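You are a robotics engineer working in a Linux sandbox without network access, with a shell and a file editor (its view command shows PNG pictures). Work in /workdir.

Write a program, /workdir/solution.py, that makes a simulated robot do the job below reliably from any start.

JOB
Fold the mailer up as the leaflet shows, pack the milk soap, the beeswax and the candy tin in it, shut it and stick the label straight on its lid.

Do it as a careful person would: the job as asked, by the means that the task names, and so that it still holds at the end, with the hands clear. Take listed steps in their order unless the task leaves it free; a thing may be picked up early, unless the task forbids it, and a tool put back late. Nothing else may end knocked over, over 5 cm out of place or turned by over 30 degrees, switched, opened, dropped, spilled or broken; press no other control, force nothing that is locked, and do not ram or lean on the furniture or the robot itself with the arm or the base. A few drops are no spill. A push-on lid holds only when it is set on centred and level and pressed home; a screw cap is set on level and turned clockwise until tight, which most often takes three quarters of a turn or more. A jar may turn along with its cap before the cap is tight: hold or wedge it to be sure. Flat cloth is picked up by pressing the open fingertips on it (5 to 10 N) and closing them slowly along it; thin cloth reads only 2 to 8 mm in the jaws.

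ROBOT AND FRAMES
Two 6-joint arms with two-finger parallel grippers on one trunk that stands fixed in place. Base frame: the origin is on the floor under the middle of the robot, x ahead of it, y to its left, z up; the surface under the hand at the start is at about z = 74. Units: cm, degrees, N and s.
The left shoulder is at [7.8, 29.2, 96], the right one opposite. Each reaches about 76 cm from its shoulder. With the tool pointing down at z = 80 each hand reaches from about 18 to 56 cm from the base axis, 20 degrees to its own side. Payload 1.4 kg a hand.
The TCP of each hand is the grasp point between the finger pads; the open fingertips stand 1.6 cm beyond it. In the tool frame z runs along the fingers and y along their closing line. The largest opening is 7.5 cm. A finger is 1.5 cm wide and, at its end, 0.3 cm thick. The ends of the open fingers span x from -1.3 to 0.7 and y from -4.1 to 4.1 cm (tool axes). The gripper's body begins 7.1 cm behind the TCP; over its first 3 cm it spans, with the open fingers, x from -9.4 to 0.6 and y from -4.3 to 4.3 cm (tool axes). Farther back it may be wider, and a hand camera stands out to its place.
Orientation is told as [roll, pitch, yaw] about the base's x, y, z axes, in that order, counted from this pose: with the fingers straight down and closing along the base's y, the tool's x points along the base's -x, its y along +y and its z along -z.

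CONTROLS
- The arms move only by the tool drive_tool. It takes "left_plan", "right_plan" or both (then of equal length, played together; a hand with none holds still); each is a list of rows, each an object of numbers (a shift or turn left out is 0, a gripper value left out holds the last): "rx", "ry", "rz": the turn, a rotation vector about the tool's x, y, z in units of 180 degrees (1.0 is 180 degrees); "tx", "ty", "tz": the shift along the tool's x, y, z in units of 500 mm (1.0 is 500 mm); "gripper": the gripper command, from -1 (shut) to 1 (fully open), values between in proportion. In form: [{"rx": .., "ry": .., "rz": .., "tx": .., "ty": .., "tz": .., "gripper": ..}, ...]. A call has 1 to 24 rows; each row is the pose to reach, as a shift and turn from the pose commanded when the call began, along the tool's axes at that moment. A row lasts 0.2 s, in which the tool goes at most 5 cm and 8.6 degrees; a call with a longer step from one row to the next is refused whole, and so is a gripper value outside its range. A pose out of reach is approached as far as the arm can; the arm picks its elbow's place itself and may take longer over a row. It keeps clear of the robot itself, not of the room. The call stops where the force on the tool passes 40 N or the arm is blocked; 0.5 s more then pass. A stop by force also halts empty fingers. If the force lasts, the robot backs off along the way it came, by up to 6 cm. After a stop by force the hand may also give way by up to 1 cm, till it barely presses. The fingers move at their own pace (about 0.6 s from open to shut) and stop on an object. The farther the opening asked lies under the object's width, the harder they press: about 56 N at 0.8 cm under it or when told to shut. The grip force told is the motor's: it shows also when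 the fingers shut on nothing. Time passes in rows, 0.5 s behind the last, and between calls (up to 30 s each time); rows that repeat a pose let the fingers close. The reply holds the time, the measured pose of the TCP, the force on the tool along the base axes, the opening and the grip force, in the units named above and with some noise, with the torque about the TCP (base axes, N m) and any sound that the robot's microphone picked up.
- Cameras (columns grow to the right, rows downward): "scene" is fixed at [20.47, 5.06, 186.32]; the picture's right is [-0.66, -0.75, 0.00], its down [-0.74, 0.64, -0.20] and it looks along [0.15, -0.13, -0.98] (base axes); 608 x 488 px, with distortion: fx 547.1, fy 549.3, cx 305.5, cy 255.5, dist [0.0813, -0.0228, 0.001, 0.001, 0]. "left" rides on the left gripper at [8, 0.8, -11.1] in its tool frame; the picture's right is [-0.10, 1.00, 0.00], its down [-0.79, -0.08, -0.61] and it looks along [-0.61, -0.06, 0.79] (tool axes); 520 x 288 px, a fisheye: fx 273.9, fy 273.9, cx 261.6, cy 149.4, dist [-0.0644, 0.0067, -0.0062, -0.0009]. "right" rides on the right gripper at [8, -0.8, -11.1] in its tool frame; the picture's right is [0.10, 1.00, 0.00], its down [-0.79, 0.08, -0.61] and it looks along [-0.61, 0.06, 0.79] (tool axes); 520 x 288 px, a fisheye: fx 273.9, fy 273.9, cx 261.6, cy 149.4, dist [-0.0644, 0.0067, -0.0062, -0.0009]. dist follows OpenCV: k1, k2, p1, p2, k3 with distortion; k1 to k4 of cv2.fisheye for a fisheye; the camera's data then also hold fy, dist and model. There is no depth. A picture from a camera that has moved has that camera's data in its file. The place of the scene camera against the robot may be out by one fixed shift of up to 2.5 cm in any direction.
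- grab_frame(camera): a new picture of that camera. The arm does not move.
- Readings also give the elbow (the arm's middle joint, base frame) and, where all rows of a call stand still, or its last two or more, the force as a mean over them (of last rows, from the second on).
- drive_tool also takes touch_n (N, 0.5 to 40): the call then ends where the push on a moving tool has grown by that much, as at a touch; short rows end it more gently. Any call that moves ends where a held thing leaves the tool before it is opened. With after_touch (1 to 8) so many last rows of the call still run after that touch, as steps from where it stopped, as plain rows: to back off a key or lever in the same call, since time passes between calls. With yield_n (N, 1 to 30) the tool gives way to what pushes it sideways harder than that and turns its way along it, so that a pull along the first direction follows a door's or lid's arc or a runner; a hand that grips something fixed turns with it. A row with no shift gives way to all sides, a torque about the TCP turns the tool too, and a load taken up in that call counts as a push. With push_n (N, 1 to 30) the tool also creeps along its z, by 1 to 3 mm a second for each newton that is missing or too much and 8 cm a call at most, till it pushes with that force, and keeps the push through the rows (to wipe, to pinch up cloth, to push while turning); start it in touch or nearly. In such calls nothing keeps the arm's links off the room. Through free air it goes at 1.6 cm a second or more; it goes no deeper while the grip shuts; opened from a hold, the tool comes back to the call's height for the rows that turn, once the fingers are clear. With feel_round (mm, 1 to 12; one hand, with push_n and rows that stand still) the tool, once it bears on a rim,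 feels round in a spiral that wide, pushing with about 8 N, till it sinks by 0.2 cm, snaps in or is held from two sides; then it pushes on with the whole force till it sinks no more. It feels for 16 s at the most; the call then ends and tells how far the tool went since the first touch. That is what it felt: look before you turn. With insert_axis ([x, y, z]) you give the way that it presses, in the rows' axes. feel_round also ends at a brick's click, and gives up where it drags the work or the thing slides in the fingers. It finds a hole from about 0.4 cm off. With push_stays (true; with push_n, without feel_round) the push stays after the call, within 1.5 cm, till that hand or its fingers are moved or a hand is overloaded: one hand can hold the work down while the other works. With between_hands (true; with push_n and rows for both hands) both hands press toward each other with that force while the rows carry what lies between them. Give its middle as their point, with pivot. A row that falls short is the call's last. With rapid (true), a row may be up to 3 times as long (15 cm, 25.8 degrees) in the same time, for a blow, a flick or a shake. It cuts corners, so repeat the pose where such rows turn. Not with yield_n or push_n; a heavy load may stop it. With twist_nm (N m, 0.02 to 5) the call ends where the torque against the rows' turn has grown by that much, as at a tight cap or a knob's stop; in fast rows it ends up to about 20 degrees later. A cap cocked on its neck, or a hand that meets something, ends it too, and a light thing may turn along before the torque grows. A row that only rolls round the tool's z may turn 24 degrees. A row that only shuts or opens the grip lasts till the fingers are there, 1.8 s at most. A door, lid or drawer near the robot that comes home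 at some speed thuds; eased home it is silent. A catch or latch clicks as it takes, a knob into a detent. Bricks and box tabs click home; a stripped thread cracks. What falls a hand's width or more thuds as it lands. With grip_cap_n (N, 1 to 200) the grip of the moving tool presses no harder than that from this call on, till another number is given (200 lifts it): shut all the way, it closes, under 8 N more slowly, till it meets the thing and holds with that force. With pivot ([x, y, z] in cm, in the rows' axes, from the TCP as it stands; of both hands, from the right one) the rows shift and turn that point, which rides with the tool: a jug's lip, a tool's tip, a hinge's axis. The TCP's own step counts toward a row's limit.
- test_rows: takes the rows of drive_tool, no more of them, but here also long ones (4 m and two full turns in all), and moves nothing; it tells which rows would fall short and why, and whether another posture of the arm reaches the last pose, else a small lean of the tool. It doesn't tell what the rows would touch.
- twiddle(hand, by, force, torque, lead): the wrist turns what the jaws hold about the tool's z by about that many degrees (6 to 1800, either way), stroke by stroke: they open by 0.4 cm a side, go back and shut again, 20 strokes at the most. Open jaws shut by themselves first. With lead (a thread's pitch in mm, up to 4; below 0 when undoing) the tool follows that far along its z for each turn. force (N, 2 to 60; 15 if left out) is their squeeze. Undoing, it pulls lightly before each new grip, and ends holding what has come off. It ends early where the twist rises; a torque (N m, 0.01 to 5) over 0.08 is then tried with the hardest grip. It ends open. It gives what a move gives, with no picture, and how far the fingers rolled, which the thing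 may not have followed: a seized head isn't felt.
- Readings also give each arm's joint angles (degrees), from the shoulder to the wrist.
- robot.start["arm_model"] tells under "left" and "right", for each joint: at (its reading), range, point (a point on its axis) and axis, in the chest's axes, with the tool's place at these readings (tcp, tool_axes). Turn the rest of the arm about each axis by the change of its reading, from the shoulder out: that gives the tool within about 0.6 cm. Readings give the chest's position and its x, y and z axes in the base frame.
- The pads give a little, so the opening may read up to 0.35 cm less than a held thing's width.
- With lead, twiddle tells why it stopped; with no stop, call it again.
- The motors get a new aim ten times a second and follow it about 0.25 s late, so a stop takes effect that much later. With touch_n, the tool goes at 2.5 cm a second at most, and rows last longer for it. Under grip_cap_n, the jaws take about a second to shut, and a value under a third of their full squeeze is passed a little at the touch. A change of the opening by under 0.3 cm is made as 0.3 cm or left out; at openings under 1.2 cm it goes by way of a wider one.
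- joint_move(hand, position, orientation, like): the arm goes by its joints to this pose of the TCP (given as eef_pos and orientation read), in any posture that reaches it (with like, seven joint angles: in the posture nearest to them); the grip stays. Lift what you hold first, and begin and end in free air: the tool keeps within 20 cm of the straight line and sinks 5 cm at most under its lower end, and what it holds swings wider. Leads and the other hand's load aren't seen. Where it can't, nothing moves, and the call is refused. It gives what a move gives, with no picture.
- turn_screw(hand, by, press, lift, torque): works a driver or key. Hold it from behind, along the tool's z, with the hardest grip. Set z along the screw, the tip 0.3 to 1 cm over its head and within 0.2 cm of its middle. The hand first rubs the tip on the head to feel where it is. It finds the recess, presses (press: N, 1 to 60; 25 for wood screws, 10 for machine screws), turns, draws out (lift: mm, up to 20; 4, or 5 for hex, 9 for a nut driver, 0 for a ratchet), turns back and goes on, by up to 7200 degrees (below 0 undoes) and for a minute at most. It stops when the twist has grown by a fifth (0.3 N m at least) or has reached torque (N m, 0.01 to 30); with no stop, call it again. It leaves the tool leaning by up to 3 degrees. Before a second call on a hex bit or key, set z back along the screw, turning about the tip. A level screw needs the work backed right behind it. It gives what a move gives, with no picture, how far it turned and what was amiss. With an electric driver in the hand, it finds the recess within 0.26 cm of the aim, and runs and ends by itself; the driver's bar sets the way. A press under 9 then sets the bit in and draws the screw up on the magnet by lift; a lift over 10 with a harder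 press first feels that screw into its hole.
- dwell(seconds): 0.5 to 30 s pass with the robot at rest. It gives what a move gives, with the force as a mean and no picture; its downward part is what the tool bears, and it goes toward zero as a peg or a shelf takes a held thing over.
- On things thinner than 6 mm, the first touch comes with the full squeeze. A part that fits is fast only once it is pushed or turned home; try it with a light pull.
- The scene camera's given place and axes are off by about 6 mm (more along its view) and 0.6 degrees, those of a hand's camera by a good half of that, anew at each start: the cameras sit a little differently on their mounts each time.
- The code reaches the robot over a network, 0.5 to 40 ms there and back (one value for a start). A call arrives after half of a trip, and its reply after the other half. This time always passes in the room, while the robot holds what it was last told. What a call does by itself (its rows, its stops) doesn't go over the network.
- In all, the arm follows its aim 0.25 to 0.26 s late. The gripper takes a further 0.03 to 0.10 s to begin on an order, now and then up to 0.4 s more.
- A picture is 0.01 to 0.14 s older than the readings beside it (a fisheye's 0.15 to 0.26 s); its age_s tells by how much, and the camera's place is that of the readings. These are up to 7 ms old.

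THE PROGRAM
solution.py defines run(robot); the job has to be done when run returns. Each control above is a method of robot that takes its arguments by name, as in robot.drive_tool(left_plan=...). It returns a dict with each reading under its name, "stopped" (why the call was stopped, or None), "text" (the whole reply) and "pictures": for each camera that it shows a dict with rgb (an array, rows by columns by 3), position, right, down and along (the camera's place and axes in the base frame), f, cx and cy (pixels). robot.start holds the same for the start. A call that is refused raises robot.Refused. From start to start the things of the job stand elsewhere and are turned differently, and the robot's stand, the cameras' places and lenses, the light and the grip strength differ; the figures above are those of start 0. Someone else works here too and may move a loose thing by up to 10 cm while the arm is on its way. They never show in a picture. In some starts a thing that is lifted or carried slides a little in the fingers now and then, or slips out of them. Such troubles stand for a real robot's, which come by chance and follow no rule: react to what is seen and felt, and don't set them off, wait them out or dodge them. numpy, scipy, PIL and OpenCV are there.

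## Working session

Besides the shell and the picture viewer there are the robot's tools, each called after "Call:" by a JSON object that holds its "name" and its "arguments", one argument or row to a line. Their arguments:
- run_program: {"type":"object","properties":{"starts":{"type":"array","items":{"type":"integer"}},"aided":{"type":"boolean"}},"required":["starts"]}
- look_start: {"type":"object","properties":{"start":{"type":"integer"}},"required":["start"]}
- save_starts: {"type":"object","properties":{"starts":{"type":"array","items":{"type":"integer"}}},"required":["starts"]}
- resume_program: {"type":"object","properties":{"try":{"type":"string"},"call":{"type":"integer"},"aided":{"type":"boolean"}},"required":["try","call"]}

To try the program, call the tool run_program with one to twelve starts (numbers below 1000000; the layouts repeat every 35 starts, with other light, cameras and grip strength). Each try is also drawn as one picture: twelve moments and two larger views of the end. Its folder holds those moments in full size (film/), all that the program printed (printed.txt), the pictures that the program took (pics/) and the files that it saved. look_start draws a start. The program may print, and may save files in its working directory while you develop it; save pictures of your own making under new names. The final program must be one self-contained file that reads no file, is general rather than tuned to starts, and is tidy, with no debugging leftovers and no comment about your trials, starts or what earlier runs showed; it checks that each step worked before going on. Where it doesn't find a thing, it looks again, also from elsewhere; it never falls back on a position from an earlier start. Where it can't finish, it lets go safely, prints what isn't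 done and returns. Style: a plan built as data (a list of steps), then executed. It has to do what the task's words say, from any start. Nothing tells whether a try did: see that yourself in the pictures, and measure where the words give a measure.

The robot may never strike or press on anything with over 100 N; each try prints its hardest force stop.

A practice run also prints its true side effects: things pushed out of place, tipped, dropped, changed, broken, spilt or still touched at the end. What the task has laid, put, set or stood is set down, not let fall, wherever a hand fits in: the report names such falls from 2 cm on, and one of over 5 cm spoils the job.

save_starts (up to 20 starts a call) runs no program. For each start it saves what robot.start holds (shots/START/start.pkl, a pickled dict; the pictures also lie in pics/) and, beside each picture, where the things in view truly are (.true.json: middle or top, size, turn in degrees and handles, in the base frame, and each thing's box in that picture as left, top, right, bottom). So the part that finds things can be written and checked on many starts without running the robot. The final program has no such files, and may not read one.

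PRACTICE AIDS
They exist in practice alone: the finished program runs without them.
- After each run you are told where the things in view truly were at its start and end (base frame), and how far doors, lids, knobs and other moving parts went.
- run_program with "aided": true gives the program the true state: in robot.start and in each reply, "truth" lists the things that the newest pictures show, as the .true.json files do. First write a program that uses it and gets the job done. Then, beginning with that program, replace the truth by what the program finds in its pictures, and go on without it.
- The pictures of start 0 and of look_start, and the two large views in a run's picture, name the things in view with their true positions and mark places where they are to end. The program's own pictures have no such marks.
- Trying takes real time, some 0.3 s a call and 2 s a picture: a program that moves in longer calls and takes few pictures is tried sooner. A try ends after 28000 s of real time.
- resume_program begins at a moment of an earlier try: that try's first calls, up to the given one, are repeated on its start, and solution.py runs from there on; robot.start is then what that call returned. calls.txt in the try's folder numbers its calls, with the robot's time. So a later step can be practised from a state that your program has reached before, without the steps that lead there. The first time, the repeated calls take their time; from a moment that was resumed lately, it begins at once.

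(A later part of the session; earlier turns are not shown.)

```bash
cd /workdir; sed -n 305,490p src/40_scripts.py; echo -------; sed -n 1,105p src/50_planner.py
```

```text
def set_down(item, lean):
    shut = item_grip(item, lean)._replace(width=0.0)
    return [Travel('left', shifted(shut, 3 * UP)), move('left', shut, step=0.7, hold=1),
            move('left', item_grip(item, lean), hold=3), move('left', item_grip(item, lean, 6))]


def rake(item, tilt, camera_side):
    """Reach over a far item, with x pointing away from the shoulder, and draw it nearer."""
    at = stance((0, 0), X, camera_side * Y)
    beyond = item.length / 2 + item.height * np.tan(np.radians(tilt)) + 0.5
    return [Travel('left', at(beyond - 2, 0, 5, tilt)),
            *press('left', at(beyond, 0, 0, tilt), -2 * UP, 3),
            move('left', at(beyond - 15, 0, 0, tilt, force=-2 * UP), step=1.5),
            move('left', at(beyond - 13, 0, 1, tilt), at(beyond - 13, 0, 6, tilt))]


def put_in(item, lean):
    hand, (y, nudged) = 'left', item.place

    def at(y, z, width=0.0, x=0.35):
        return leaning([x, y, z], 0, lean, width)

    script = [Travel(hand, at(15, 4.5, x=-3)), Glance(),
              move(hand, at(14.5, 9.6, x=-2), at(y, 9.6, x=-1), at(y, 8), step=3),
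              move(hand, at(y, 3), step=1.5),
              Holding(hand, item.width - 0.7, item.width + 0.5),
              move(hand, at(y, 1.05), step=0.6, hold=2),
              move(hand, at(y, 1, item.width + 0.7), hold=3),
              move(hand, at(y, 3.3, item.width + 0.7), step=1.2)]
    end = at(y, 9.5, item.width + 0.7, -1)
    if nudged != y:
        side, half = np.sign(y), item.width / 2
        beside, touching = y - side * (half + 1.5), nudged - side * (half + 0.35)
        end = at(beside, 9.5, x=-1)
        script += [move(hand, at(y, 3.4), at(beside, 3.4), hold=1),
                   move(hand, at(beside, 1.1), at(touching, 1.1), at(beside, 1.3), step=0.7)]
    return script + [move(hand, end)]


WING_SLANT = {'left': 37, 'right': 33}   # unlike, so that the wrists pass above one another


def wing_grip(hand, wing, lid, width=0.0, out=0.0, reach=3.9):
    axes, shift = fold_panels({'back': 89, 'lid': lid + 1, hand + ' wing': wing})[hand + ' wing']
    c, s = cos_sin(WING_SLANT[hand])
    along = np.array([-c, -SIGN[hand] * s, 0])
    point = np.array([LID_HINGE + 6.3, SIGN[hand] * (WING_Y + reach), 0]) - out * along
    return pointing(axes @ point + shift, axes @ along, axes @ [-s, SIGN[hand] * c, 0], width)


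def fold_wings():
    """Pinch both wings, twist them in and lower the lid by them till they are inside the walls."""
    def wings(*poses, **how):
        return both({hand: [wing_grip(hand, *pose) for pose in poses] for hand in HANDS}, **how)

    return [*[Travel(hand, wing_grip(hand, 0, -4, 3.5, reach=9.5)) for hand in HANDS], Glance(),
            wings((0, -4, 3.5), step=1.2), wings((0, -4), hold=3, grip_cap_n=200),
            *[Holding(hand, 0.08, 0.8) for hand in HANDS],
            wings((15, -4), (30, -4), (45, -2), turn=5, hold=1),
            wings((60, 1), (75, 5), (88, 10), (95, 16), turn=5, hold=1),
            wings((95, 24), (95, 30), turn=5, hold=1), wings((94, 36), (92, 42), turn=5, hold=1),
            Folded({'lid': 39, 'left wing': 90, 'right wing': 90})]


def leave_wing(hand):
    return [move(hand, wing_grip(hand, 92, 42, 1.4), hold=2),
            move(hand, wing_grip(hand, 92, 42, 1.4, 4.5), step=1.5)]


def straddle(lid, tuck, radius, push=0.0, lean=10, tilt=25, above=0.0, y=0.0, width=None):
    """The right hand astride the lid's front crease, its nearer pad on the tuck flap."""
    angles = {'back': 90, 'lid': lid, 'tuck': tuck}
    point = on_panel('tuck', angles, TUCK_HINGE + radius, y, -CARD / 2 - above)
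    if width is None and tuck <= 52:
        width = 6.0
    elif width is None:
        normal = np.array([np.cos(np.radians(lid)), 0, np.sin(np.radians(lid))])
        depth = normal @ (on_panel('lid', angles, 20, 0, -CARD / 2) - point)
        width = float(np.clip(depth / np.cos(np.radians(lid - lean)), 0, 7.5))
    c, s = cos_sin(lid + tuck)
    axes = rot(-lean * Y) @ rot(tilt * X) @ np.array([[0, -1, 0], [-1, 0, 0], [0, 0, -1.0]])
    return Goal(point, axes, width, -push * np.array([c, 0, s]), Y * width / 2)


def lid_stop(x, y, z, push=0.0, toward=35, pitch=27):
    """The left fingertip on the left wall, where it bars the wing and holds the box down."""
    c, s = cos_sin(pitch)
    return pointing([x, y, z], c * heading(-toward) - s * UP, heading(-90 - toward), 0.0,
                    -push * UP)


def fold_tuck():
    """The right hand keeps the lid down while the left one becomes its stop, then folds the flap."""
    def hover(above, y):
        return straddle(42, 0, 5, tilt=45, above=above, y=y, width=2)

    def folding(lid, tuck, radius, push):
        return straddle(lid, tuck, radius, push, np.interp(tuck, [80, 124], [10, 20]),
                        np.interp(tuck, [0, 60], [40, 25]))

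    script = [*leave_wing('right'),
              move('right', shifted(wing_grip('right', 92, 42, 1.4, 4.5), -8 * Y),
                   hover(2, -12), hover(2, -2)), move('right', hover(0.5, -2), step=1),
              *leave_wing('left'), move('left', lid_stop(-6, 12.5, 9.5, toward=40)),
              move('left', lid_stop(-5.6, 9, 8.2), lid_stop(-4.3, 7.2, 7.5),
                   lid_stop(-3.5, 6.9, 6.4), lid_stop(-3.5, 6.9, 6.4, 12), step=0.6),
              move('right', folding(42, 0, 5.1, 1), folding(46, 8, 5.1, 3.5), step=0.7, hold=1)]
    return script + [move('right', folding(46, *stage), step=0.7, hold=1) for stage in (
        (22, 5.1, 5.5), (36, 5.1, 6), (50, 5, 6.5), (65, 4.9, 6.5), (80, 4.7, 6), (95, 4.5, 5),
        (112, 4.2, 4))]


def shut_lid():
    """With flap and lid between the fingers, lower the flap into the box and press the lid home."""
    def lowering(lid, tuck, push):
        goal = straddle(lid, tuck, 4, lean=max(20, lid + tuck / 2 - 92))
        return pushing(goal, -push * UP)

    def on_lid(lid, width, lean, push):
        point = on_panel('lid', {'back': 90, 'lid': lid}, LID_HINGE + 8.2, 0, -CARD / 2)
        return Goal(point, straddle(lid, 0, 0, lean=lean).axes, width, -push * UP, -Y * width / 2)

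    lowered = [(50, 122), (55, 122), (60, 120), (64, 118)]
    pressed = [(65, 5.1, 18, 3), (68, 6, 8, 3.5), (74, 7.4, 0, 4), (82, 7.4, 0, 5), (90, 7.4, 0, 6),
               (90, 7.4, 0, 14)]
    return [move('right', lowering(46, 122, 2), hold=1),
            move('left', lid_stop(-3.6, 6.9, 6.4), lid_stop(-4.6, 7.6, 7.3),
                 lid_stop(-5.4, 9.8, 8.2), lid_stop(-4, 16, 10, 0, 30, 35), step=1),
            *[move('right', lowering(*stage, 3.5), step=0.6, hold=1) for stage in lowered],
            *[move('right', on_lid(*stage), step=0.6, hold=2) for stage in pressed],
            move('right', on_lid(90, 7.4, 0, 0), shifted(on_lid(90, 7.4, 0, 0), 4 * UP)),
            Folded(SHUT_BOX)]


def label_grip(x, z, pitch, camera_side, width=0.0, back=0.0):
    """Fingers above and below the near end of a label that lies along x."""
    c, s = cos_sin(pitch)
    along = c * X - s * UP
    return pointing(np.array([x, 0, z]) - back * along, along, camera_side * Y, width)


def peel_label(pitch, camera_side, pull):
    """In the frame of the label on its feeder."""
    def grip(x=0.0, z=0.0, width=0.0, back=0.0):
        return label_grip(x - 3, FEEDER_SIZE[2] + z, pitch, camera_side, width, back)

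    return [Travel('right', grip(0, 2, 3, 6)),
            move('right', grip(0, 0, 3, 3), grip(width=3), step=1, hold=1),
            move('right', grip(), hold=4, grip_cap_n=200),
            move('right', grip(-0.5, 0.5), grip(-1.5, 1), grip(-1.5 - 0.3 * pull, 2.5),
                 grip(-1.5 - pull, 5), grip(-1.5 - pull, 9), step=1)]


def dab(x, y, z=0.0, width=0.0):
    return leaning([x, y, LID_TOP + z], -90, 36, width)


def lay_label(pitch, camera_side):
    """Set the label's far end on the lid, lay it down, hold it there and slide the fingers off."""
    def grip(x, z, width=0.0):
        return label_grip(x, LID_TOP + z, pitch, camera_side, width)

    c, s = cos_sin(pitch + 7)
    x, z = 4.3 - 7.7 * c, 7.7 * s
    upward = np.array([np.sin(np.radians(pitch)), 0, np.cos(np.radians(pitch))])
    opened = shifted(grip(-2.9, 1, 1.3), 0.6 * upward)
    return [Travel('right', grip(x, z + 3)), Glance(),
            move('right', grip(x, z), grip(x, z - 1.2), grip(-2.4, 2.2), grip(-2.9, 1),
                 step=0.7, hold=1),
            Travel('left', dab(3, 0, 3)), *press('left', dab(3, 0), -6 * UP, 3),
            move('right', opened, hold=3), move('right', shifted(opened, -4.5 * X), step=0.6),
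            move('right', shifted(opened, 4 * UP - 6 * X)), Travel('right', None),
            move('left', dab(3, 0), dab(3, 0, 2))]


def press_label():
    script = [Travel('left', dab(2, 0, 2.5, 3.4))]
    for x, y in product((2, -2), (-2.2, 0, 2.2)):
        on, over = dab(x, y, 0, 3.4), dab(x, y, 1.3, 3.4)
        script.append(move('left', over, on, pushing(on, -10 * UP), on, over, step=0.8))
    return script + [move('left', dab(-2, 2.2, 4, 3.4))]


-------
# ---------------------------------------------------------------- rehearsing and placing

def stack(goals):
    return Goal(*map(np.array, zip(*goals)))


def interpolate(starts, goals, step, turn):
    """Tracks of equal length from each hand's start through its goals."""
    tracks, starts = {hand: [] for hand in goals}, dict(starts)
    for ends in zip(*goals.values()):
        legs, count = [], 1
        for hand, b in zip(goals, ends):
            a, starts[hand] = starts[hand], b
            if a.width == b.width:
                a = a._replace(point=a.point + a.axes @ (b.offset - a.offset), offset=b.offset)
            spin = turn_between(a.axes, b.axes)
            count = max(count, norm(b.point - a.point) / step, norm(spin) / turn,
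                        norm(b.force - a.force) / 4, abs(b.width - a.width) / 2)
            legs.append((hand, a, b, spin))
        for f in np.linspace(0, 1, int(np.ceil(count - 1e-6)) + 1)[1:]:
            for hand, a, b, spin in legs:
                mixed = Goal(*[p + f * (q - p) for p, q in zip(a, b)])
                tracks[hand].append(mixed._replace(axes=a.axes @ rot(f * spin)))
    return tracks


def moments(script):
    """Where the hands are in the course of a script, without those that differ little."""
    now, kept = {}, []

    def note():
        last = kept[-1] if kept else {}
        if now and (set(now) != set(last) or any(
                norm(g.point - last[h].point) + norm(turn_between(g.axes, last[h].axes)) / 4
                + norm(g.force - last[h].force) / 2 > 2 for h, g in now.items())):
            kept.append(dict(now))

    for entry in script:
        if isinstance(entry, Travel):
            now[entry.hand] = entry.goal
            now = {hand: goal for hand, goal in now.items() if goal}
            note()
        moves = entry.bite + [entry.roll] if isinstance(entry, Scoop) else [entry]
        for goals in [m.goals for m in moves if isinstance(m, Move)]:
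            tracks = interpolate({h: now.get(h, goals[h][0]) for h in goals}, goals, 2, 8)
            for row in zip(*tracks.values()):
                now.update(zip(tracks, row))
                note()
    return kept


def in_batches(function, values, size):
    return np.concatenate([function(values[k:k + size]) for k in range(0, len(values), size)])


def walk_back(previous, node):
    """The nodes of a shortest path, from its start to this node."""
    chain = [node]
    while previous[chain[0]] >= 0:
        chain.insert(0, previous[chain[0]])
    return chain


def block_distance(points, site, size):
    """Distance of points from a block that stands on the table."""
    axes, origin = frame(site)
    local = (points - origin) @ axes - UP * size[2] / 2
    return norm(np.maximum(abs(local) - np.divide(size, 2), 0))


class Room:
    """What the arms and the mailer have to keep clear of, and the reckoning of how well they do.
    Every `slack` is a margin in about cm: below zero the thing cannot be done."""
    TRUNK_FRONT, TRUNK_TOP = 16.6, 86.0

    def __init__(self):
        self.arms = {hand: Arm(hand) for hand in HANDS}
        self.near, self.right, self.left = 0.0, -80.0, 80.0
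        self.leaflet = np.array([200.0, 0, 0])   # the middle of its foot, and the foot's slope
        self.label, self.items = None, {}
        self.site, self.angles, self.card = None, FLAT, KDTree([ZERO])

    def place_mailer(self, site, angles):
        self.site, self.angles = site, angles
        self.card = KDTree(at_site(site, surface_points(angles)))

    def surroundings(self):
        """The part of the table that the mailer and the hands round it take up."""
        return KDTree(self.site[:2] + 14 * heading(np.arange(0, 360, 10.0))[:, :2])

    def off_leaflet(self, points):
        x, y, z = np.moveaxis(points - [*self.leaflet[:2], TABLE], -1, 0)
        return np.maximum(0.87 * (self.leaflet[2] * y - x) + 0.45 * z, abs(y) - 23)

    def distance(self, points):
        """Distance of points from the feeder, the leaning leaflet and the walls."""
        distance = np.minimum(self.off_leaflet(points), 68 - abs(points[..., 1]))
        if self.label is None:
            return distance
        feeder = self.label + np.r_[heading(self.label[2])[:2] * (FEEDER_BEHIND_LABEL - 1.2), 0]
        return np.minimum(distance, block_distance(points, feeder, FEEDER_SIZE + 2.4 * X))

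    def clearance(self, hull, parts=slice(None)):
        around = (self.distance(hull_points(hull, 4)).min(-1) - HULL_RADIUS)[..., parts].min(-1)
        above = (hull[..., 2].min(-1) - TABLE - HULL_RADIUS)[..., PAST_FINGERS].min(-1)
```

```bash
cd /workdir; cat src/70_robot.py src/80_job.py
```

```text
# ---------------------------------------------------------------- driving

ROW_KEYS = ('tx', 'ty', 'tz', 'rx', 'ry', 'rz', 'gripper')
ROWS_A_CALL, ROW_SHIFT, ROW_TURN = 24, 4.7, 8.1


class Rig:
    """The robot itself: turns tracks of goals into its rows, and its frames into Pictures."""

    def __init__(self, robot, arms):
        self.robot, self.arms, self.reply, self.heard = robot, arms, robot.start, ''
        self.scene_pose = camera_pose(robot.start['pictures']['scene'])
        self.sent, self.aimed, self.lag = {}, {}, {}
        for hand, arm in arms.items():
            tip, axes = self.reading(hand)
            position, view = camera_pose(robot.start['pictures'][hand])
            arm.seat, arm.seat_axes = (position - tip) @ axes, axes.T @ view
            self.adopt_reading(hand)

    def reading(self, hand):
        turn = Rotation.from_euler('xyz', self.reply[hand + '_orientation'], degrees=True)
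        axes = turn.as_matrix() @ LEVEL
        return self.reply[hand + '_eef_pos'] + FINGERTIP * axes[:, 2], axes

    def opening(self, hand):
        return self.reply[hand + '_grip_width']

    def joints(self, hand):
        return self.arms[hand].nominal_joints(*self.reading(hand))[0]

    def contact(self, hand):
        """Where the point of contact of the hand's last goal truly is."""
        tip, axes = self.arms[hand].posture(self.joints(hand))[:2]
        return tip + axes @ self.aimed[hand].offset

    def hull(self, hand):
        return self.arms[hand].hull(self.arms[hand].posture(self.joints(hand)), self.opening(hand))

    def adopt(self, hand, q):
        """Take these joint readings as the ones commanded."""
        width = self.aimed[hand].width if hand in self.aimed else self.opening(hand)
        self.aimed[hand] = Goal(*self.arms[hand].posture(q)[:2], width, ZERO, ZERO)
        self.sent[hand], self.lag[hand] = q, np.zeros(6)

    def adopt_reading(self, hand):
        self.adopt(hand, self.joints(hand))

    def call(self, control, **arguments):
        try:
            reply = getattr(self.robot, control)(**arguments)
        except self.robot.Refused as refusal:
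            raise Trouble(f'the robot refused: {refusal}') from refusal
        self.reply = {**self.reply, **reply}
        self.heard += reply.get('heard') or ''
        short = [line for line in reply['text'].splitlines()
                 if 'short by' in line or 'out of reach' in line]
        if reply['stopped'] or short:
            for hand in HANDS:
                self.adopt_reading(hand)
            raise Trouble(reply['stopped'] or short[0])
        return reply

    def synchronise(self, hand):
        """Rows count from the commanded pose, which is unknown at first and after a stop."""
        q = np.clip(self.sent[hand], JOINT_RANGE[0] + 2, JOINT_RANGE[1] - 2)
        tip, axes = self.arms[hand].nominal(q)[:2]
        orientation = Rotation.from_matrix(axes @ LEVEL).as_euler('xyz', degrees=True)
        self.call('joint_move', hand=hand, position=(tip - FINGERTIP * axes[:, 2]).tolist(),
                  orientation=orientation.tolist(), like=list(self.reply[hand + '_joint angles']))
        self.adopt(hand, q)

    def commands(self, hand, track):
        """The joint aims, from the present one on, that make the soft joints follow a track."""
        arm, goals, lags = self.arms[hand], stack([self.aimed[hand], *track]), [self.lag[hand]]
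        q = arm.joints(goals)[0]
        for change in np.diff(q, axis=0):
            lags.append(np.clip(lags[-1] + 3 * change, -JOINT_FRICTION, JOINT_FRICTION))
        self.aimed[hand], self.lag[hand] = track[-1], lags[-1]
        return np.r_[[self.sent[hand]], np.clip(q + arm.preload(q, goals) + lags, *JOINT_RANGE)[1:]]

    def tool_poses(self, hand, q):
        tip, axes = self.arms[hand].nominal(q)[:2]
        return tip - FINGERTIP * axes[..., 2], axes

    def follow(self, tracks, **options):
        """Play tracks of equal length, with as many rows between their goals as it takes."""
        aims, counts = {hand: self.commands(hand, track) for hand, track in tracks.items()}, []
        for hand, q in aims.items():
            tcp, axes = self.tool_poses(hand, q)
            counts += [norm(np.diff(tcp, axis=0)) / ROW_SHIFT, abs(np.diff(q, axis=0)).max(1) / 9,
                       norm(turn_between(axes[:-1], axes[1:])) / ROW_TURN]
        rows = [(k, share) for k, count in enumerate(np.max(counts, 0).astype(int) + 1)
                for share in np.arange(1, count + 1) / count]
        for first in range(0, len(rows), ROWS_A_CALL):
            index, share = map(np.array, zip(*rows[first:first + ROWS_A_CALL]))
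            plans = {}
            for hand, q in aims.items():
                q = np.r_[[self.sent[hand]], q[index] + share[:, None] * (q[index + 1] - q[index])]
                tcp, axes = self.tool_poses(hand, q)
                grip = np.clip([tracks[hand][k].width / 3.75 - 1 for k in index], -1, 1)
                values = np.c_[(tcp[1:] - tcp[0]) @ axes[0] / 50,
                               turn_between(axes[0], axes[1:]) / 180, grip]
                plans[hand + '_plan'] = [dict(zip(ROW_KEYS, row)) for row in values.tolist()]
                self.sent[hand] = q[-1]
            self.call('drive_tool', **plans, **options)

    def move(self, entry, site=None):
        """Play a Move whose goals are given in the frame of a site, or else of the room."""
        goals = {hand: [goal if site is None else placed_goal(site, goal) for goal in goals]
                 for hand, goals in entry.goals.items()}
        tracks = interpolate(self.aimed, goals, entry.step, entry.turn)
        self.follow({hand: track + entry.hold * track[-1:] for hand, track in tracks.items()},
                    **entry.options)

    def frame(self, camera):
        """A camera's frame and its true pose; for a hand's camera also the joint readings."""
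        if camera == 'scene':
            return self.call('grab_frame', camera=camera)['pictures'][camera], self.scene_pose, None
        self.call('dwell', seconds=0.6)
        data = self.call('grab_frame', camera=camera)['pictures'][camera]
        q = self.arms[camera].camera_joints(*camera_pose(data))
        return data, self.arms[camera].camera(q), q


# ---------------------------------------------------------------- the job

RESTING, STOWED = 45, 85   # how far an arm swings out: clear of the mailer, or of the whole table
BOX_LEANS = (30, 26, 34, 22, 38)
ANY_LEAN = range(0, 51, 5)


class Job:
    """What is known of the room, and the actions of the plan. Each action checks its result and
    raises Trouble if it is wanting; called again, it goes on from the state that it finds."""

    def __init__(self, robot):
        self.room = Room()
        self.rig = Rig(robot, self.room.arms)
        self.sights = {hand: [] for hand in HANDS}
        self.holder, self.carried, self.packed, self.clicked = None, None, [], []
        self.loose, self.tries, self.upset = (), 0, False

    # ------------------------------------------------------------ moving

    def travel(self, hand, goal):
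        start = self.rig.aimed[hand]
        if norm(goal.point - start.point) + norm(turn_between(goal.axes, start.axes)) > 0.5:
            self.rig.follow({hand: find_way(self.room, hand, start, goal, self.rig.hull(OTHER[hand]))})

    def park(self, hand, swing=RESTING):
        self.travel(hand, self.room.arms[hand].parked(swing, self.rig.aimed[hand].width))

    def rest(self):
        for hand in HANDS:
            if not (self.holder and self.holder.hand == hand):
                self.park(hand)

    def play(self, script, site):
        """Play a script that is written in the frame of a site (None: of the room)."""
        for entry in script:
            match entry:
                case Move():
                    self.rig.move(entry, site)
                case Travel(hand, None):
                    self.park(hand)
                case Travel(hand, goal):
                    self.travel(hand, goal if site is None else placed_goal(site, goal))
                case Scoop():
                    self.scoop(entry, site)
                case Wait(seconds):
                    self.rig.call('dwell', seconds=seconds)
                case Folded(angles):
                    self.room.place_mailer(self.room.site, {**self.room.angles, **angles})
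                case Glance():
                    self.glance()
                case Holding(hand, least, most) if not least <= self.rig.opening(hand) <= most:
                    raise Trouble(f'the {hand} hand is {self.rig.opening(hand)} cm open')

    def scoop(self, entry, site):
        """A pad that has lost the edge jumps ahead as the hand rolls back."""
        for _ in range(4):
            self.play(entry.bite, site)
            before = self.rig.contact(entry.hand)
            self.rig.move(entry.roll, site)
            if (self.rig.contact(entry.hand) - before) @ frame(site)[0] @ entry.ahead < 1.4:
                return
            self.rig.move(entry.undo, site)
        raise Trouble('the finger does not get under the card')

    def hold(self, holder):
        """Change to this hold on the mailer, or to none."""
        if self.holder is not holder:
            if self.holder:
                self.play(self.holder.leave, self.room.site)
                self.holder = None
            self.rest()
            if holder:
                self.play(holder.take, self.room.site)
                self.holder = holder

    def back_off(self):
        """After trouble: put down what is carried, open the fingers, draw back and park."""
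        self.holder, self.upset = None, self.room.site is not None
        for hand in HANDS:
            for action in (self.unload, self.draw_back, self.park, self.rig.synchronise):
                try:
                    action(hand)
                except Trouble as trouble:
                    print(f'Backing off the {hand} hand: {trouble}')

    def unload(self, hand):
        goal = pushing(self.rig.aimed[hand], ZERO)
        if hand == 'left' and self.carried in ITEMS:
            self.carried = None
            if self.rig.opening(hand) > 2:
                lowered = shifted(goal, UP * (TABLE + 0.9 - goal.point[2]))
                self.rig.move(move(hand, lowered, step=0.8, touch_n=20))

    def draw_back(self, hand):
        goal = pushing(self.rig.aimed[hand], ZERO)
        if goal.point[2] < TABLE + 22 and not (hand == 'right' and self.carried == 'label'):
            opened = goal._replace(width=min(self.rig.opening(hand) + 1.2, 7.5))
            self.rig.move(move(hand, goal, opened, hold=2))
            self.rig.move(move(hand, shifted(opened, UP - 6 * goal.axes[:, 2]), step=1.5))

    # ------------------------------------------------------------ looking

    def picture(self, camera):
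        data, pose, _ = self.rig.frame(camera)
        picture = Picture(data, *pose)
        picture.keep_to_table(self.room)
        return picture

    def look(self, picture=None):
        """Find the mailer and its loose creases anew; if it is not where it was, search for it."""
        room, picture = self.room, picture or self.picture('scene')
        found = locate_mailer([picture], room.site, room.angles, self.loose)
        if found[2] > 0.08:
            found = min(found, locate_mailer([picture], search_mailer(picture, room.site, room.angles),
                                             room.angles, self.loose), key=lambda state: state[2])
        if found[2] > 0.25:
            raise Trouble('the mailer does not look as it should')
        room.place_mailer(*found[:2])

    def glance(self):
        """Someone may have moved the mailer while the arm was on its way."""
        site, _, doubt = locate_mailer([self.picture('scene')], self.room.site, self.room.angles)
        if norm((site - self.room.site) / [1.2, 1.2, 5]) > 1 or doubt > 0.25:
            raise Trouble('the mailer has moved')

    def sighted(self, picture, name):
        room = self.room
        x, y = GRID[..., 0] - room.near, GRID[..., 1]
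        where = (x > 0) & (x < 50) & (y > room.right) & (y < room.left) & (room.off_leaflet(GRID) > 1)
        if name == 'label':
            return find_label(picture, where)
        return find_item(picture, name, where & (norm(GRID[..., :2] - room.site[:2]) > 9))

    def find(self, name, picture):
        """A thing's site from the scene camera's picture, or else from a hand's camera."""
        hand, site = 'right' if name == 'label' else 'left', self.sighted(picture, name)
        for x, y in product((12, 32), (38, 14)):
            if site is None:
                self.travel(hand, overlook(self.room, hand, [self.room.near + x, SIGN[hand] * y, TABLE]))
                site = self.sighted(self.picture(hand), name)
        if site is None:
            raise Trouble(f'the {name} is nowhere to be seen')
        return site

    def find_items(self):
        """Find the mailer and the items that are still on the table."""
        self.park('left', STOWED + 20 * (self.tries % 2))
        picture = self.picture('scene')
        self.look(picture)
        self.room.items = {name: self.find(name, picture) for name in ITEMS if name not in self.packed}

    def take_stock(self):
        """After trouble: see how things stand. An item that slipped may have landed in the box."""
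        self.park('left', STOWED)
        picture = self.picture('scene')
        self.look(picture)
        self.packed += [name for name in ITEMS if name not in self.packed and len(self.clicked) == 2
                        and shows_in_box(picture, name, self.room.site)]
        self.room.items = {name: self.find(name, picture) for name in ITEMS if name not in self.packed}
        self.upset = False

    def survey(self):
        room, rig = self.room, self.rig
        for hand in HANDS:
            rig.synchronise(hand)
        for hand in sorted(HANDS, key=lambda hand: -SIGN[hand] * rig.aimed[hand].point[1]):
            self.park(hand, STOWED + (0, 20, -20)[self.tries % 3])
        data = rig.frame('scene')[0]
        picture = Picture(data, *camera_pose(data))
        find_table(picture, room)
        picture.keep_to_table(room)
        site, rig.scene_pose, agreeing = seat_scene_camera(picture, find_blank(picture)[0])
        if agreeing < 80:
            raise Trouble('the blank is not to be seen')
        room.place_mailer(site, FLAT)
        picture = Picture(data, *rig.scene_pose)
        find_table(picture, room)
        find_leaflet(picture, room, site)
        room.label = self.find('label', picture)
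        room.items = {name: self.find(name, picture) for name in ITEMS}

    def calibrate(self, views):
        """Learn how each arm's readings are off from its camera's views of the flat blank."""
        for hand, arm in self.room.arms.items():
            site, sights = self.room.site, []
            middle = at_site(site, 5 * X[None])[0]
            for goal in choose_views(self.room, hand, middle, views + self.tries,
                                     [sight.q for sight in self.sights[hand]]):
                self.travel(hand, goal)
                data, pose, q = self.rig.frame(hand)
                sights.append(sight_of_blank(data, pose, q, self.room))
            self.park(hand)
            self.look()
            if norm((self.room.site - site) / [0.5, 0.5, 1.5]) > 1:
                raise Trouble('the blank has moved')
            self.sights[hand] += filter(None, sights)
            if len(self.sights[hand]) < 3 or calibrate(arm, self.sights[hand]) < 0.7 * len(self.sights[hand]):
                self.sights[hand] = []
                raise Trouble(f'the views of the {hand} hand do not agree')
            self.rig.adopt(hand, self.rig.sent[hand])

    # ------------------------------------------------------------ folding

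    def bring(self, facing, scripts):
        """Take the mailer to where the hands can play these scripts, and clear the items away."""
        room, rows, enough = self.room, [row for script in scripts for row in moments(script)], 0.4
        self.loose = ()
        for _ in range(6):
            if min(room.slack(rows, room.site).min(), room.mailer_slack(room.site[None])[0]) >= enough:
                return self.clear_way(rows, [room.site], [])
            notches = [] if room.angles else [pair[::way] for pair in NOTCHES for way in (1, -1)]
            grips = [partial(in_notches, room.arms, pair, out=1) for pair in notches] or [
                lambda sites, hand=hand: {hand: placed_goal(sites, wall_grip(hand))} for hand in HANDS]
            routes = Routes(room, grips)
            target, slack = choose_site(room, rows, facing, routes)
            enough = min(slack - 0.6, 0.0)
            if slack < -1.2:
                raise Trouble('there is no room for the next folds')
            legs = routes.legs(target)
            self.clear_way(rows, np.concatenate([sites for _, sites in legs]),
                           [pair for grip, sites in legs for pair in grips[grip](sites).items()])
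            grip, sites = legs[0]
            if notches:
                self.play(slide_blank(room.arms, notches[grip], sites), None)
                room.place_mailer(sites[-1], room.angles)
            else:
                self.hold(WALL_HOLD[HANDS[grip]])
                self.play(carry(HANDS[grip], sites), None)
                room.place_mailer(sites[-1], room.angles)
            self.rest()
            self.look()
        raise Trouble('the mailer does not get to its place')

    def fold(self, holder, script, least):
        """Play a script under a hold, unless its creases already stand at their `least` angles."""
        def wanting():
            return [name for name, angle in least.items() if self.room.angles.get(name, 0) < angle]

        if wanting():
            self.hold(holder)
            if holder and not self.rig.aimed[holder.hand].force.any():
                self.play(holder.bear, self.room.site)
            self.loose = tuple({*least, 'front', 'back'})
            self.play(script, self.room.site)
            self.rest()
            self.look()
            if wanting():
                raise Trouble(f'the {wanting()[0]} stands at only {self.room.angles[wanting()[0]]:.0f} degrees')

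    def click(self, hand):
        """Press a rolled wall till its tabs are heard to click home."""
        if hand not in self.clicked:
            self.hold(None)
            self.look()
            self.play(click_side_wall(hand), self.room.site)
            self.rest()
            self.loose = ('back', hand + ' outer')
            self.look()
            if 'click' not in self.rig.heard:
                raise Trouble(f'the {hand} wall did not click')
            self.clicked.append(hand)
            self.rig.heard = ''

    # ------------------------------------------------------------ the items

    def clear_way(self, rows, sites, tracks):
        """Move the items that lie where the mailer or the hands will pass, or behind the mailer."""
        room = self.room
        tracks = tracks + [(hand, placed_goal(sites[-1], stack([row[hand] for row in rows if hand in row])))
                           for hand in HANDS]
        card = at_site(sites, surface_points(room.angles, 3.0)).reshape(-1, 3)
        behind = GRID[::4, ::4][GRID[::4, ::4, 1] < sites[-1][1] + 14]
        busy = KDTree(np.r_[trodden(room, tracks), card[card[:, 2] < TABLE + 3], behind][:, :2])
        for _ in range(2 * len(room.items)):
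            names = [name for name, site in room.items.items()
                     if busy.query(site[:2])[0] < ITEMS[name].length / 2 + 1.5
                     and norm(choose_parking(room, name, 30, busy) - site) > 0]
            if not names:
                return
            self.hold(None)
            self.relocate(min(names, key=lambda name: choose_grip(room, name, ANY_LEAN) is None), busy)

    def take(self, name, site, lean):
        """Pick up an item, checking its place from just above it."""
        item = ITEMS[name]
        self.play([Travel('left', item_grip(item, lean, 8))], site)
        seen = self.sighted(self.picture('left'), name)
        if seen is None:
            seen = self.sighted(self.picture('scene'), name)
        if seen is not None:
            change = np.r_[seen[:2] - site[:2], (item.length != item.width) * wrap(seen[2] - site[2], 180)]
            if norm(change / [3, 3, 25]) > 1:
                raise Trouble(f'the {name} has moved')
            site = site + change
        self.carried = name
        del self.room.items[name]
        self.play(pick_up(item, lean, 15 + 8 * self.tries), site)

    def relocate(self, name, busy):
        """Put an item where it is out of the way and easy to take; a far one is drawn nearer."""
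        room, item = self.room, ITEMS[name]
        grip = choose_grip(room, name, ANY_LEAN)
        if grip:
            parking = choose_parking(room, name, grip[1], busy)
            self.take(name, *grip)
            self.play(set_down(item, grip[1]), parking)
            self.carried, room.items[name] = None, parking
        else:
            site = np.r_[room.items[name][:2], bearing(room.items[name] - room.arms['left'].shoulder)]
            scripts = [rake(item, *way) for way in product((25, 35, 45, 55, 62), (1, -1))]
            self.play(max(scripts, key=lambda script: min(room.slack(moments(script), site).min(), 0.3)), site)
        self.find_items()

    def pack(self, name):
        room = self.room
        self.hold(None)
        self.find_items()
        if name in self.packed:
            return
        for _ in range(3):
            grip = choose_grip(room, name, BOX_LEANS)
            if grip:
                break
            self.relocate(name, room.surroundings())
        else:
            raise Trouble(f'the {name} is out of reach')
        self.take(name, *grip)
        self.play(put_in(ITEMS[name], grip[1]), room.site)
        self.carried = None
        self.packed.append(name)

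    # ------------------------------------------------------------ lid and label

    def shut(self):
        self.find_items()
        self.fold(None, CLOSING, {'lid': 80})

    def stick_label(self):
        room = self.room
        self.loose = ()
        self.park('right', STOWED)
        picture = self.picture('scene')
        self.look(picture)
        if self.carried != 'label':
            room.label = self.find('label', picture)
        laying = {side: max((lay_label(pitch, side) for pitch in (35, 30, 42)),
                            key=lambda script: min(room.slack(moments(script), room.site).min(), 0.2))
                  for side in (-1, 1)}
        ways = list(product((50, 42, 58, 34, 66, 74), (-1, 1), (8, 4, 1)))
        lay_slack = {side: room.slack(moments(script), room.site).min() for side, script in laying.items()}
        pitch, side, pull = max(ways, key=lambda way: min(
            room.slack(moments(peel_label(*way)), room.label, PAST_FINGERS).min(), lay_slack[way[1]], 0.3))
        approach, *peel = peel_label(pitch, side, pull)
        self.play([approach], room.label)
        seen = self.sighted(self.picture('right'), 'label')
        if seen is not None:
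            change = np.r_[seen[:2] - room.label[:2], wrap(seen[2] - room.label[2], 180)]
            if norm(change / [2, 2, 12]) > 1:
                raise Trouble('the label has moved')
            room.label = room.label + change
        self.play(peel, room.label)
        self.carried = 'label'
        self.play(laying[side], room.site)
        self.carried = None

    def press_label(self):
        self.rest()
        self.look()
        self.play(press_label(), self.room.site)
        self.rest()
        self.look()


# ---------------------------------------------------------------- the plan

# `action` is a method of Job; after a failure the plan goes on from so many steps `back`.
Step = namedtuple('Step', 'name action arguments back', defaults=((), 0))
TRIES = 5

BASE_HOLD = base_hold()
WALL_HOLD = {hand: wall_hold(hand) for hand in HANDS}
END_WALLS = [lift_front_wall(), BASE_HOLD.bear + lift_back_wall() + fold_back_wall(),
             fold_front_wall()]
CLOSING = fold_wings() + fold_tuck() + shut_lid()


def side_steps(hand):
    holder = WALL_HOLD[OTHER[hand]]
    ears, back, lift, roll = scripts = [write(hand) for write in (
        fold_ears, right_back_wall, lift_side_wall, roll_side_wall)]
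    return [
        Step(f'place the mailer for its {hand} side', Job.bring,
             (0, [sum(scripts, holder.take + holder.bear), click_side_wall(hand)])),
        Step(f'fold the {hand} ears in', Job.fold,
             (holder, ears, {hand + ' front ear': 45, hand + ' back ear': 45})),
        Step('stand the back wall upright', Job.fold, (holder, back, {'back': 80})),
        Step(f'lift the {hand} wall', Job.fold, (holder, lift, {hand + ' outer': 25})),
        Step(f'roll the {hand} wall over the ears', Job.fold,
             (holder, roll, {hand + ' outer': 80, hand + ' top': 45}), back=2),
        Step(f'click the {hand} wall home', Job.click, (hand,), back=1)]


PLAN = [
    Step('find the blank, the items and the label', Job.survey),
    Step('calibrate the arms', Job.calibrate, (4,)),
    Step('turn the blank across the table', Job.bring, (90, END_WALLS)),
    Step('calibrate the arms again', Job.calibrate, (5,)),
    Step('lift the front wall', Job.fold, (None, lift_front_wall(), {'front': 12})),
    Step('lift the back wall', Job.fold, (BASE_HOLD, lift_back_wall(), {'back': 30})),
    Step('fold the back wall up', Job.fold, (BASE_HOLD, fold_back_wall(), {'back': 75})),
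    Step('fold the front wall up', Job.fold, (None, fold_front_wall(), {'front': 72})),
    *side_steps('right'),
    *side_steps('left'),
    Step('place the box for closing', Job.bring, (0, [CLOSING, lay_label(35, -1) + press_label()])),
    *[Step(f'pack the {name}', Job.pack, (name,)) for name in ITEMS],
    Step('shut the lid with its wings and flap inside', Job.shut),
    Step('stick the label on the lid', Job.stick_label),
    Step('press the label down', Job.press_label)]


def run(robot):
    job, failures, index = Job(robot), Counter(), 0
    while index < len(PLAN) and failures[index] < TRIES:
        step, job.tries = PLAN[index], failures[index]
        try:
            if job.upset:
                job.take_stock()
            step.action(job, *step.arguments)
            index += 1
        except Trouble as trouble:
            print(f'Trouble in "{step.name}": {trouble}')
            failures[index] += 1
            job.back_off()
            if failures[index] < TRIES:
                index -= step.back
    if index < len(PLAN):
        print('Not done:', '; '.join(step.name for step in PLAN[index:]))
    else:
        print('The mailer is folded, packed, shut and labelled.')
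```

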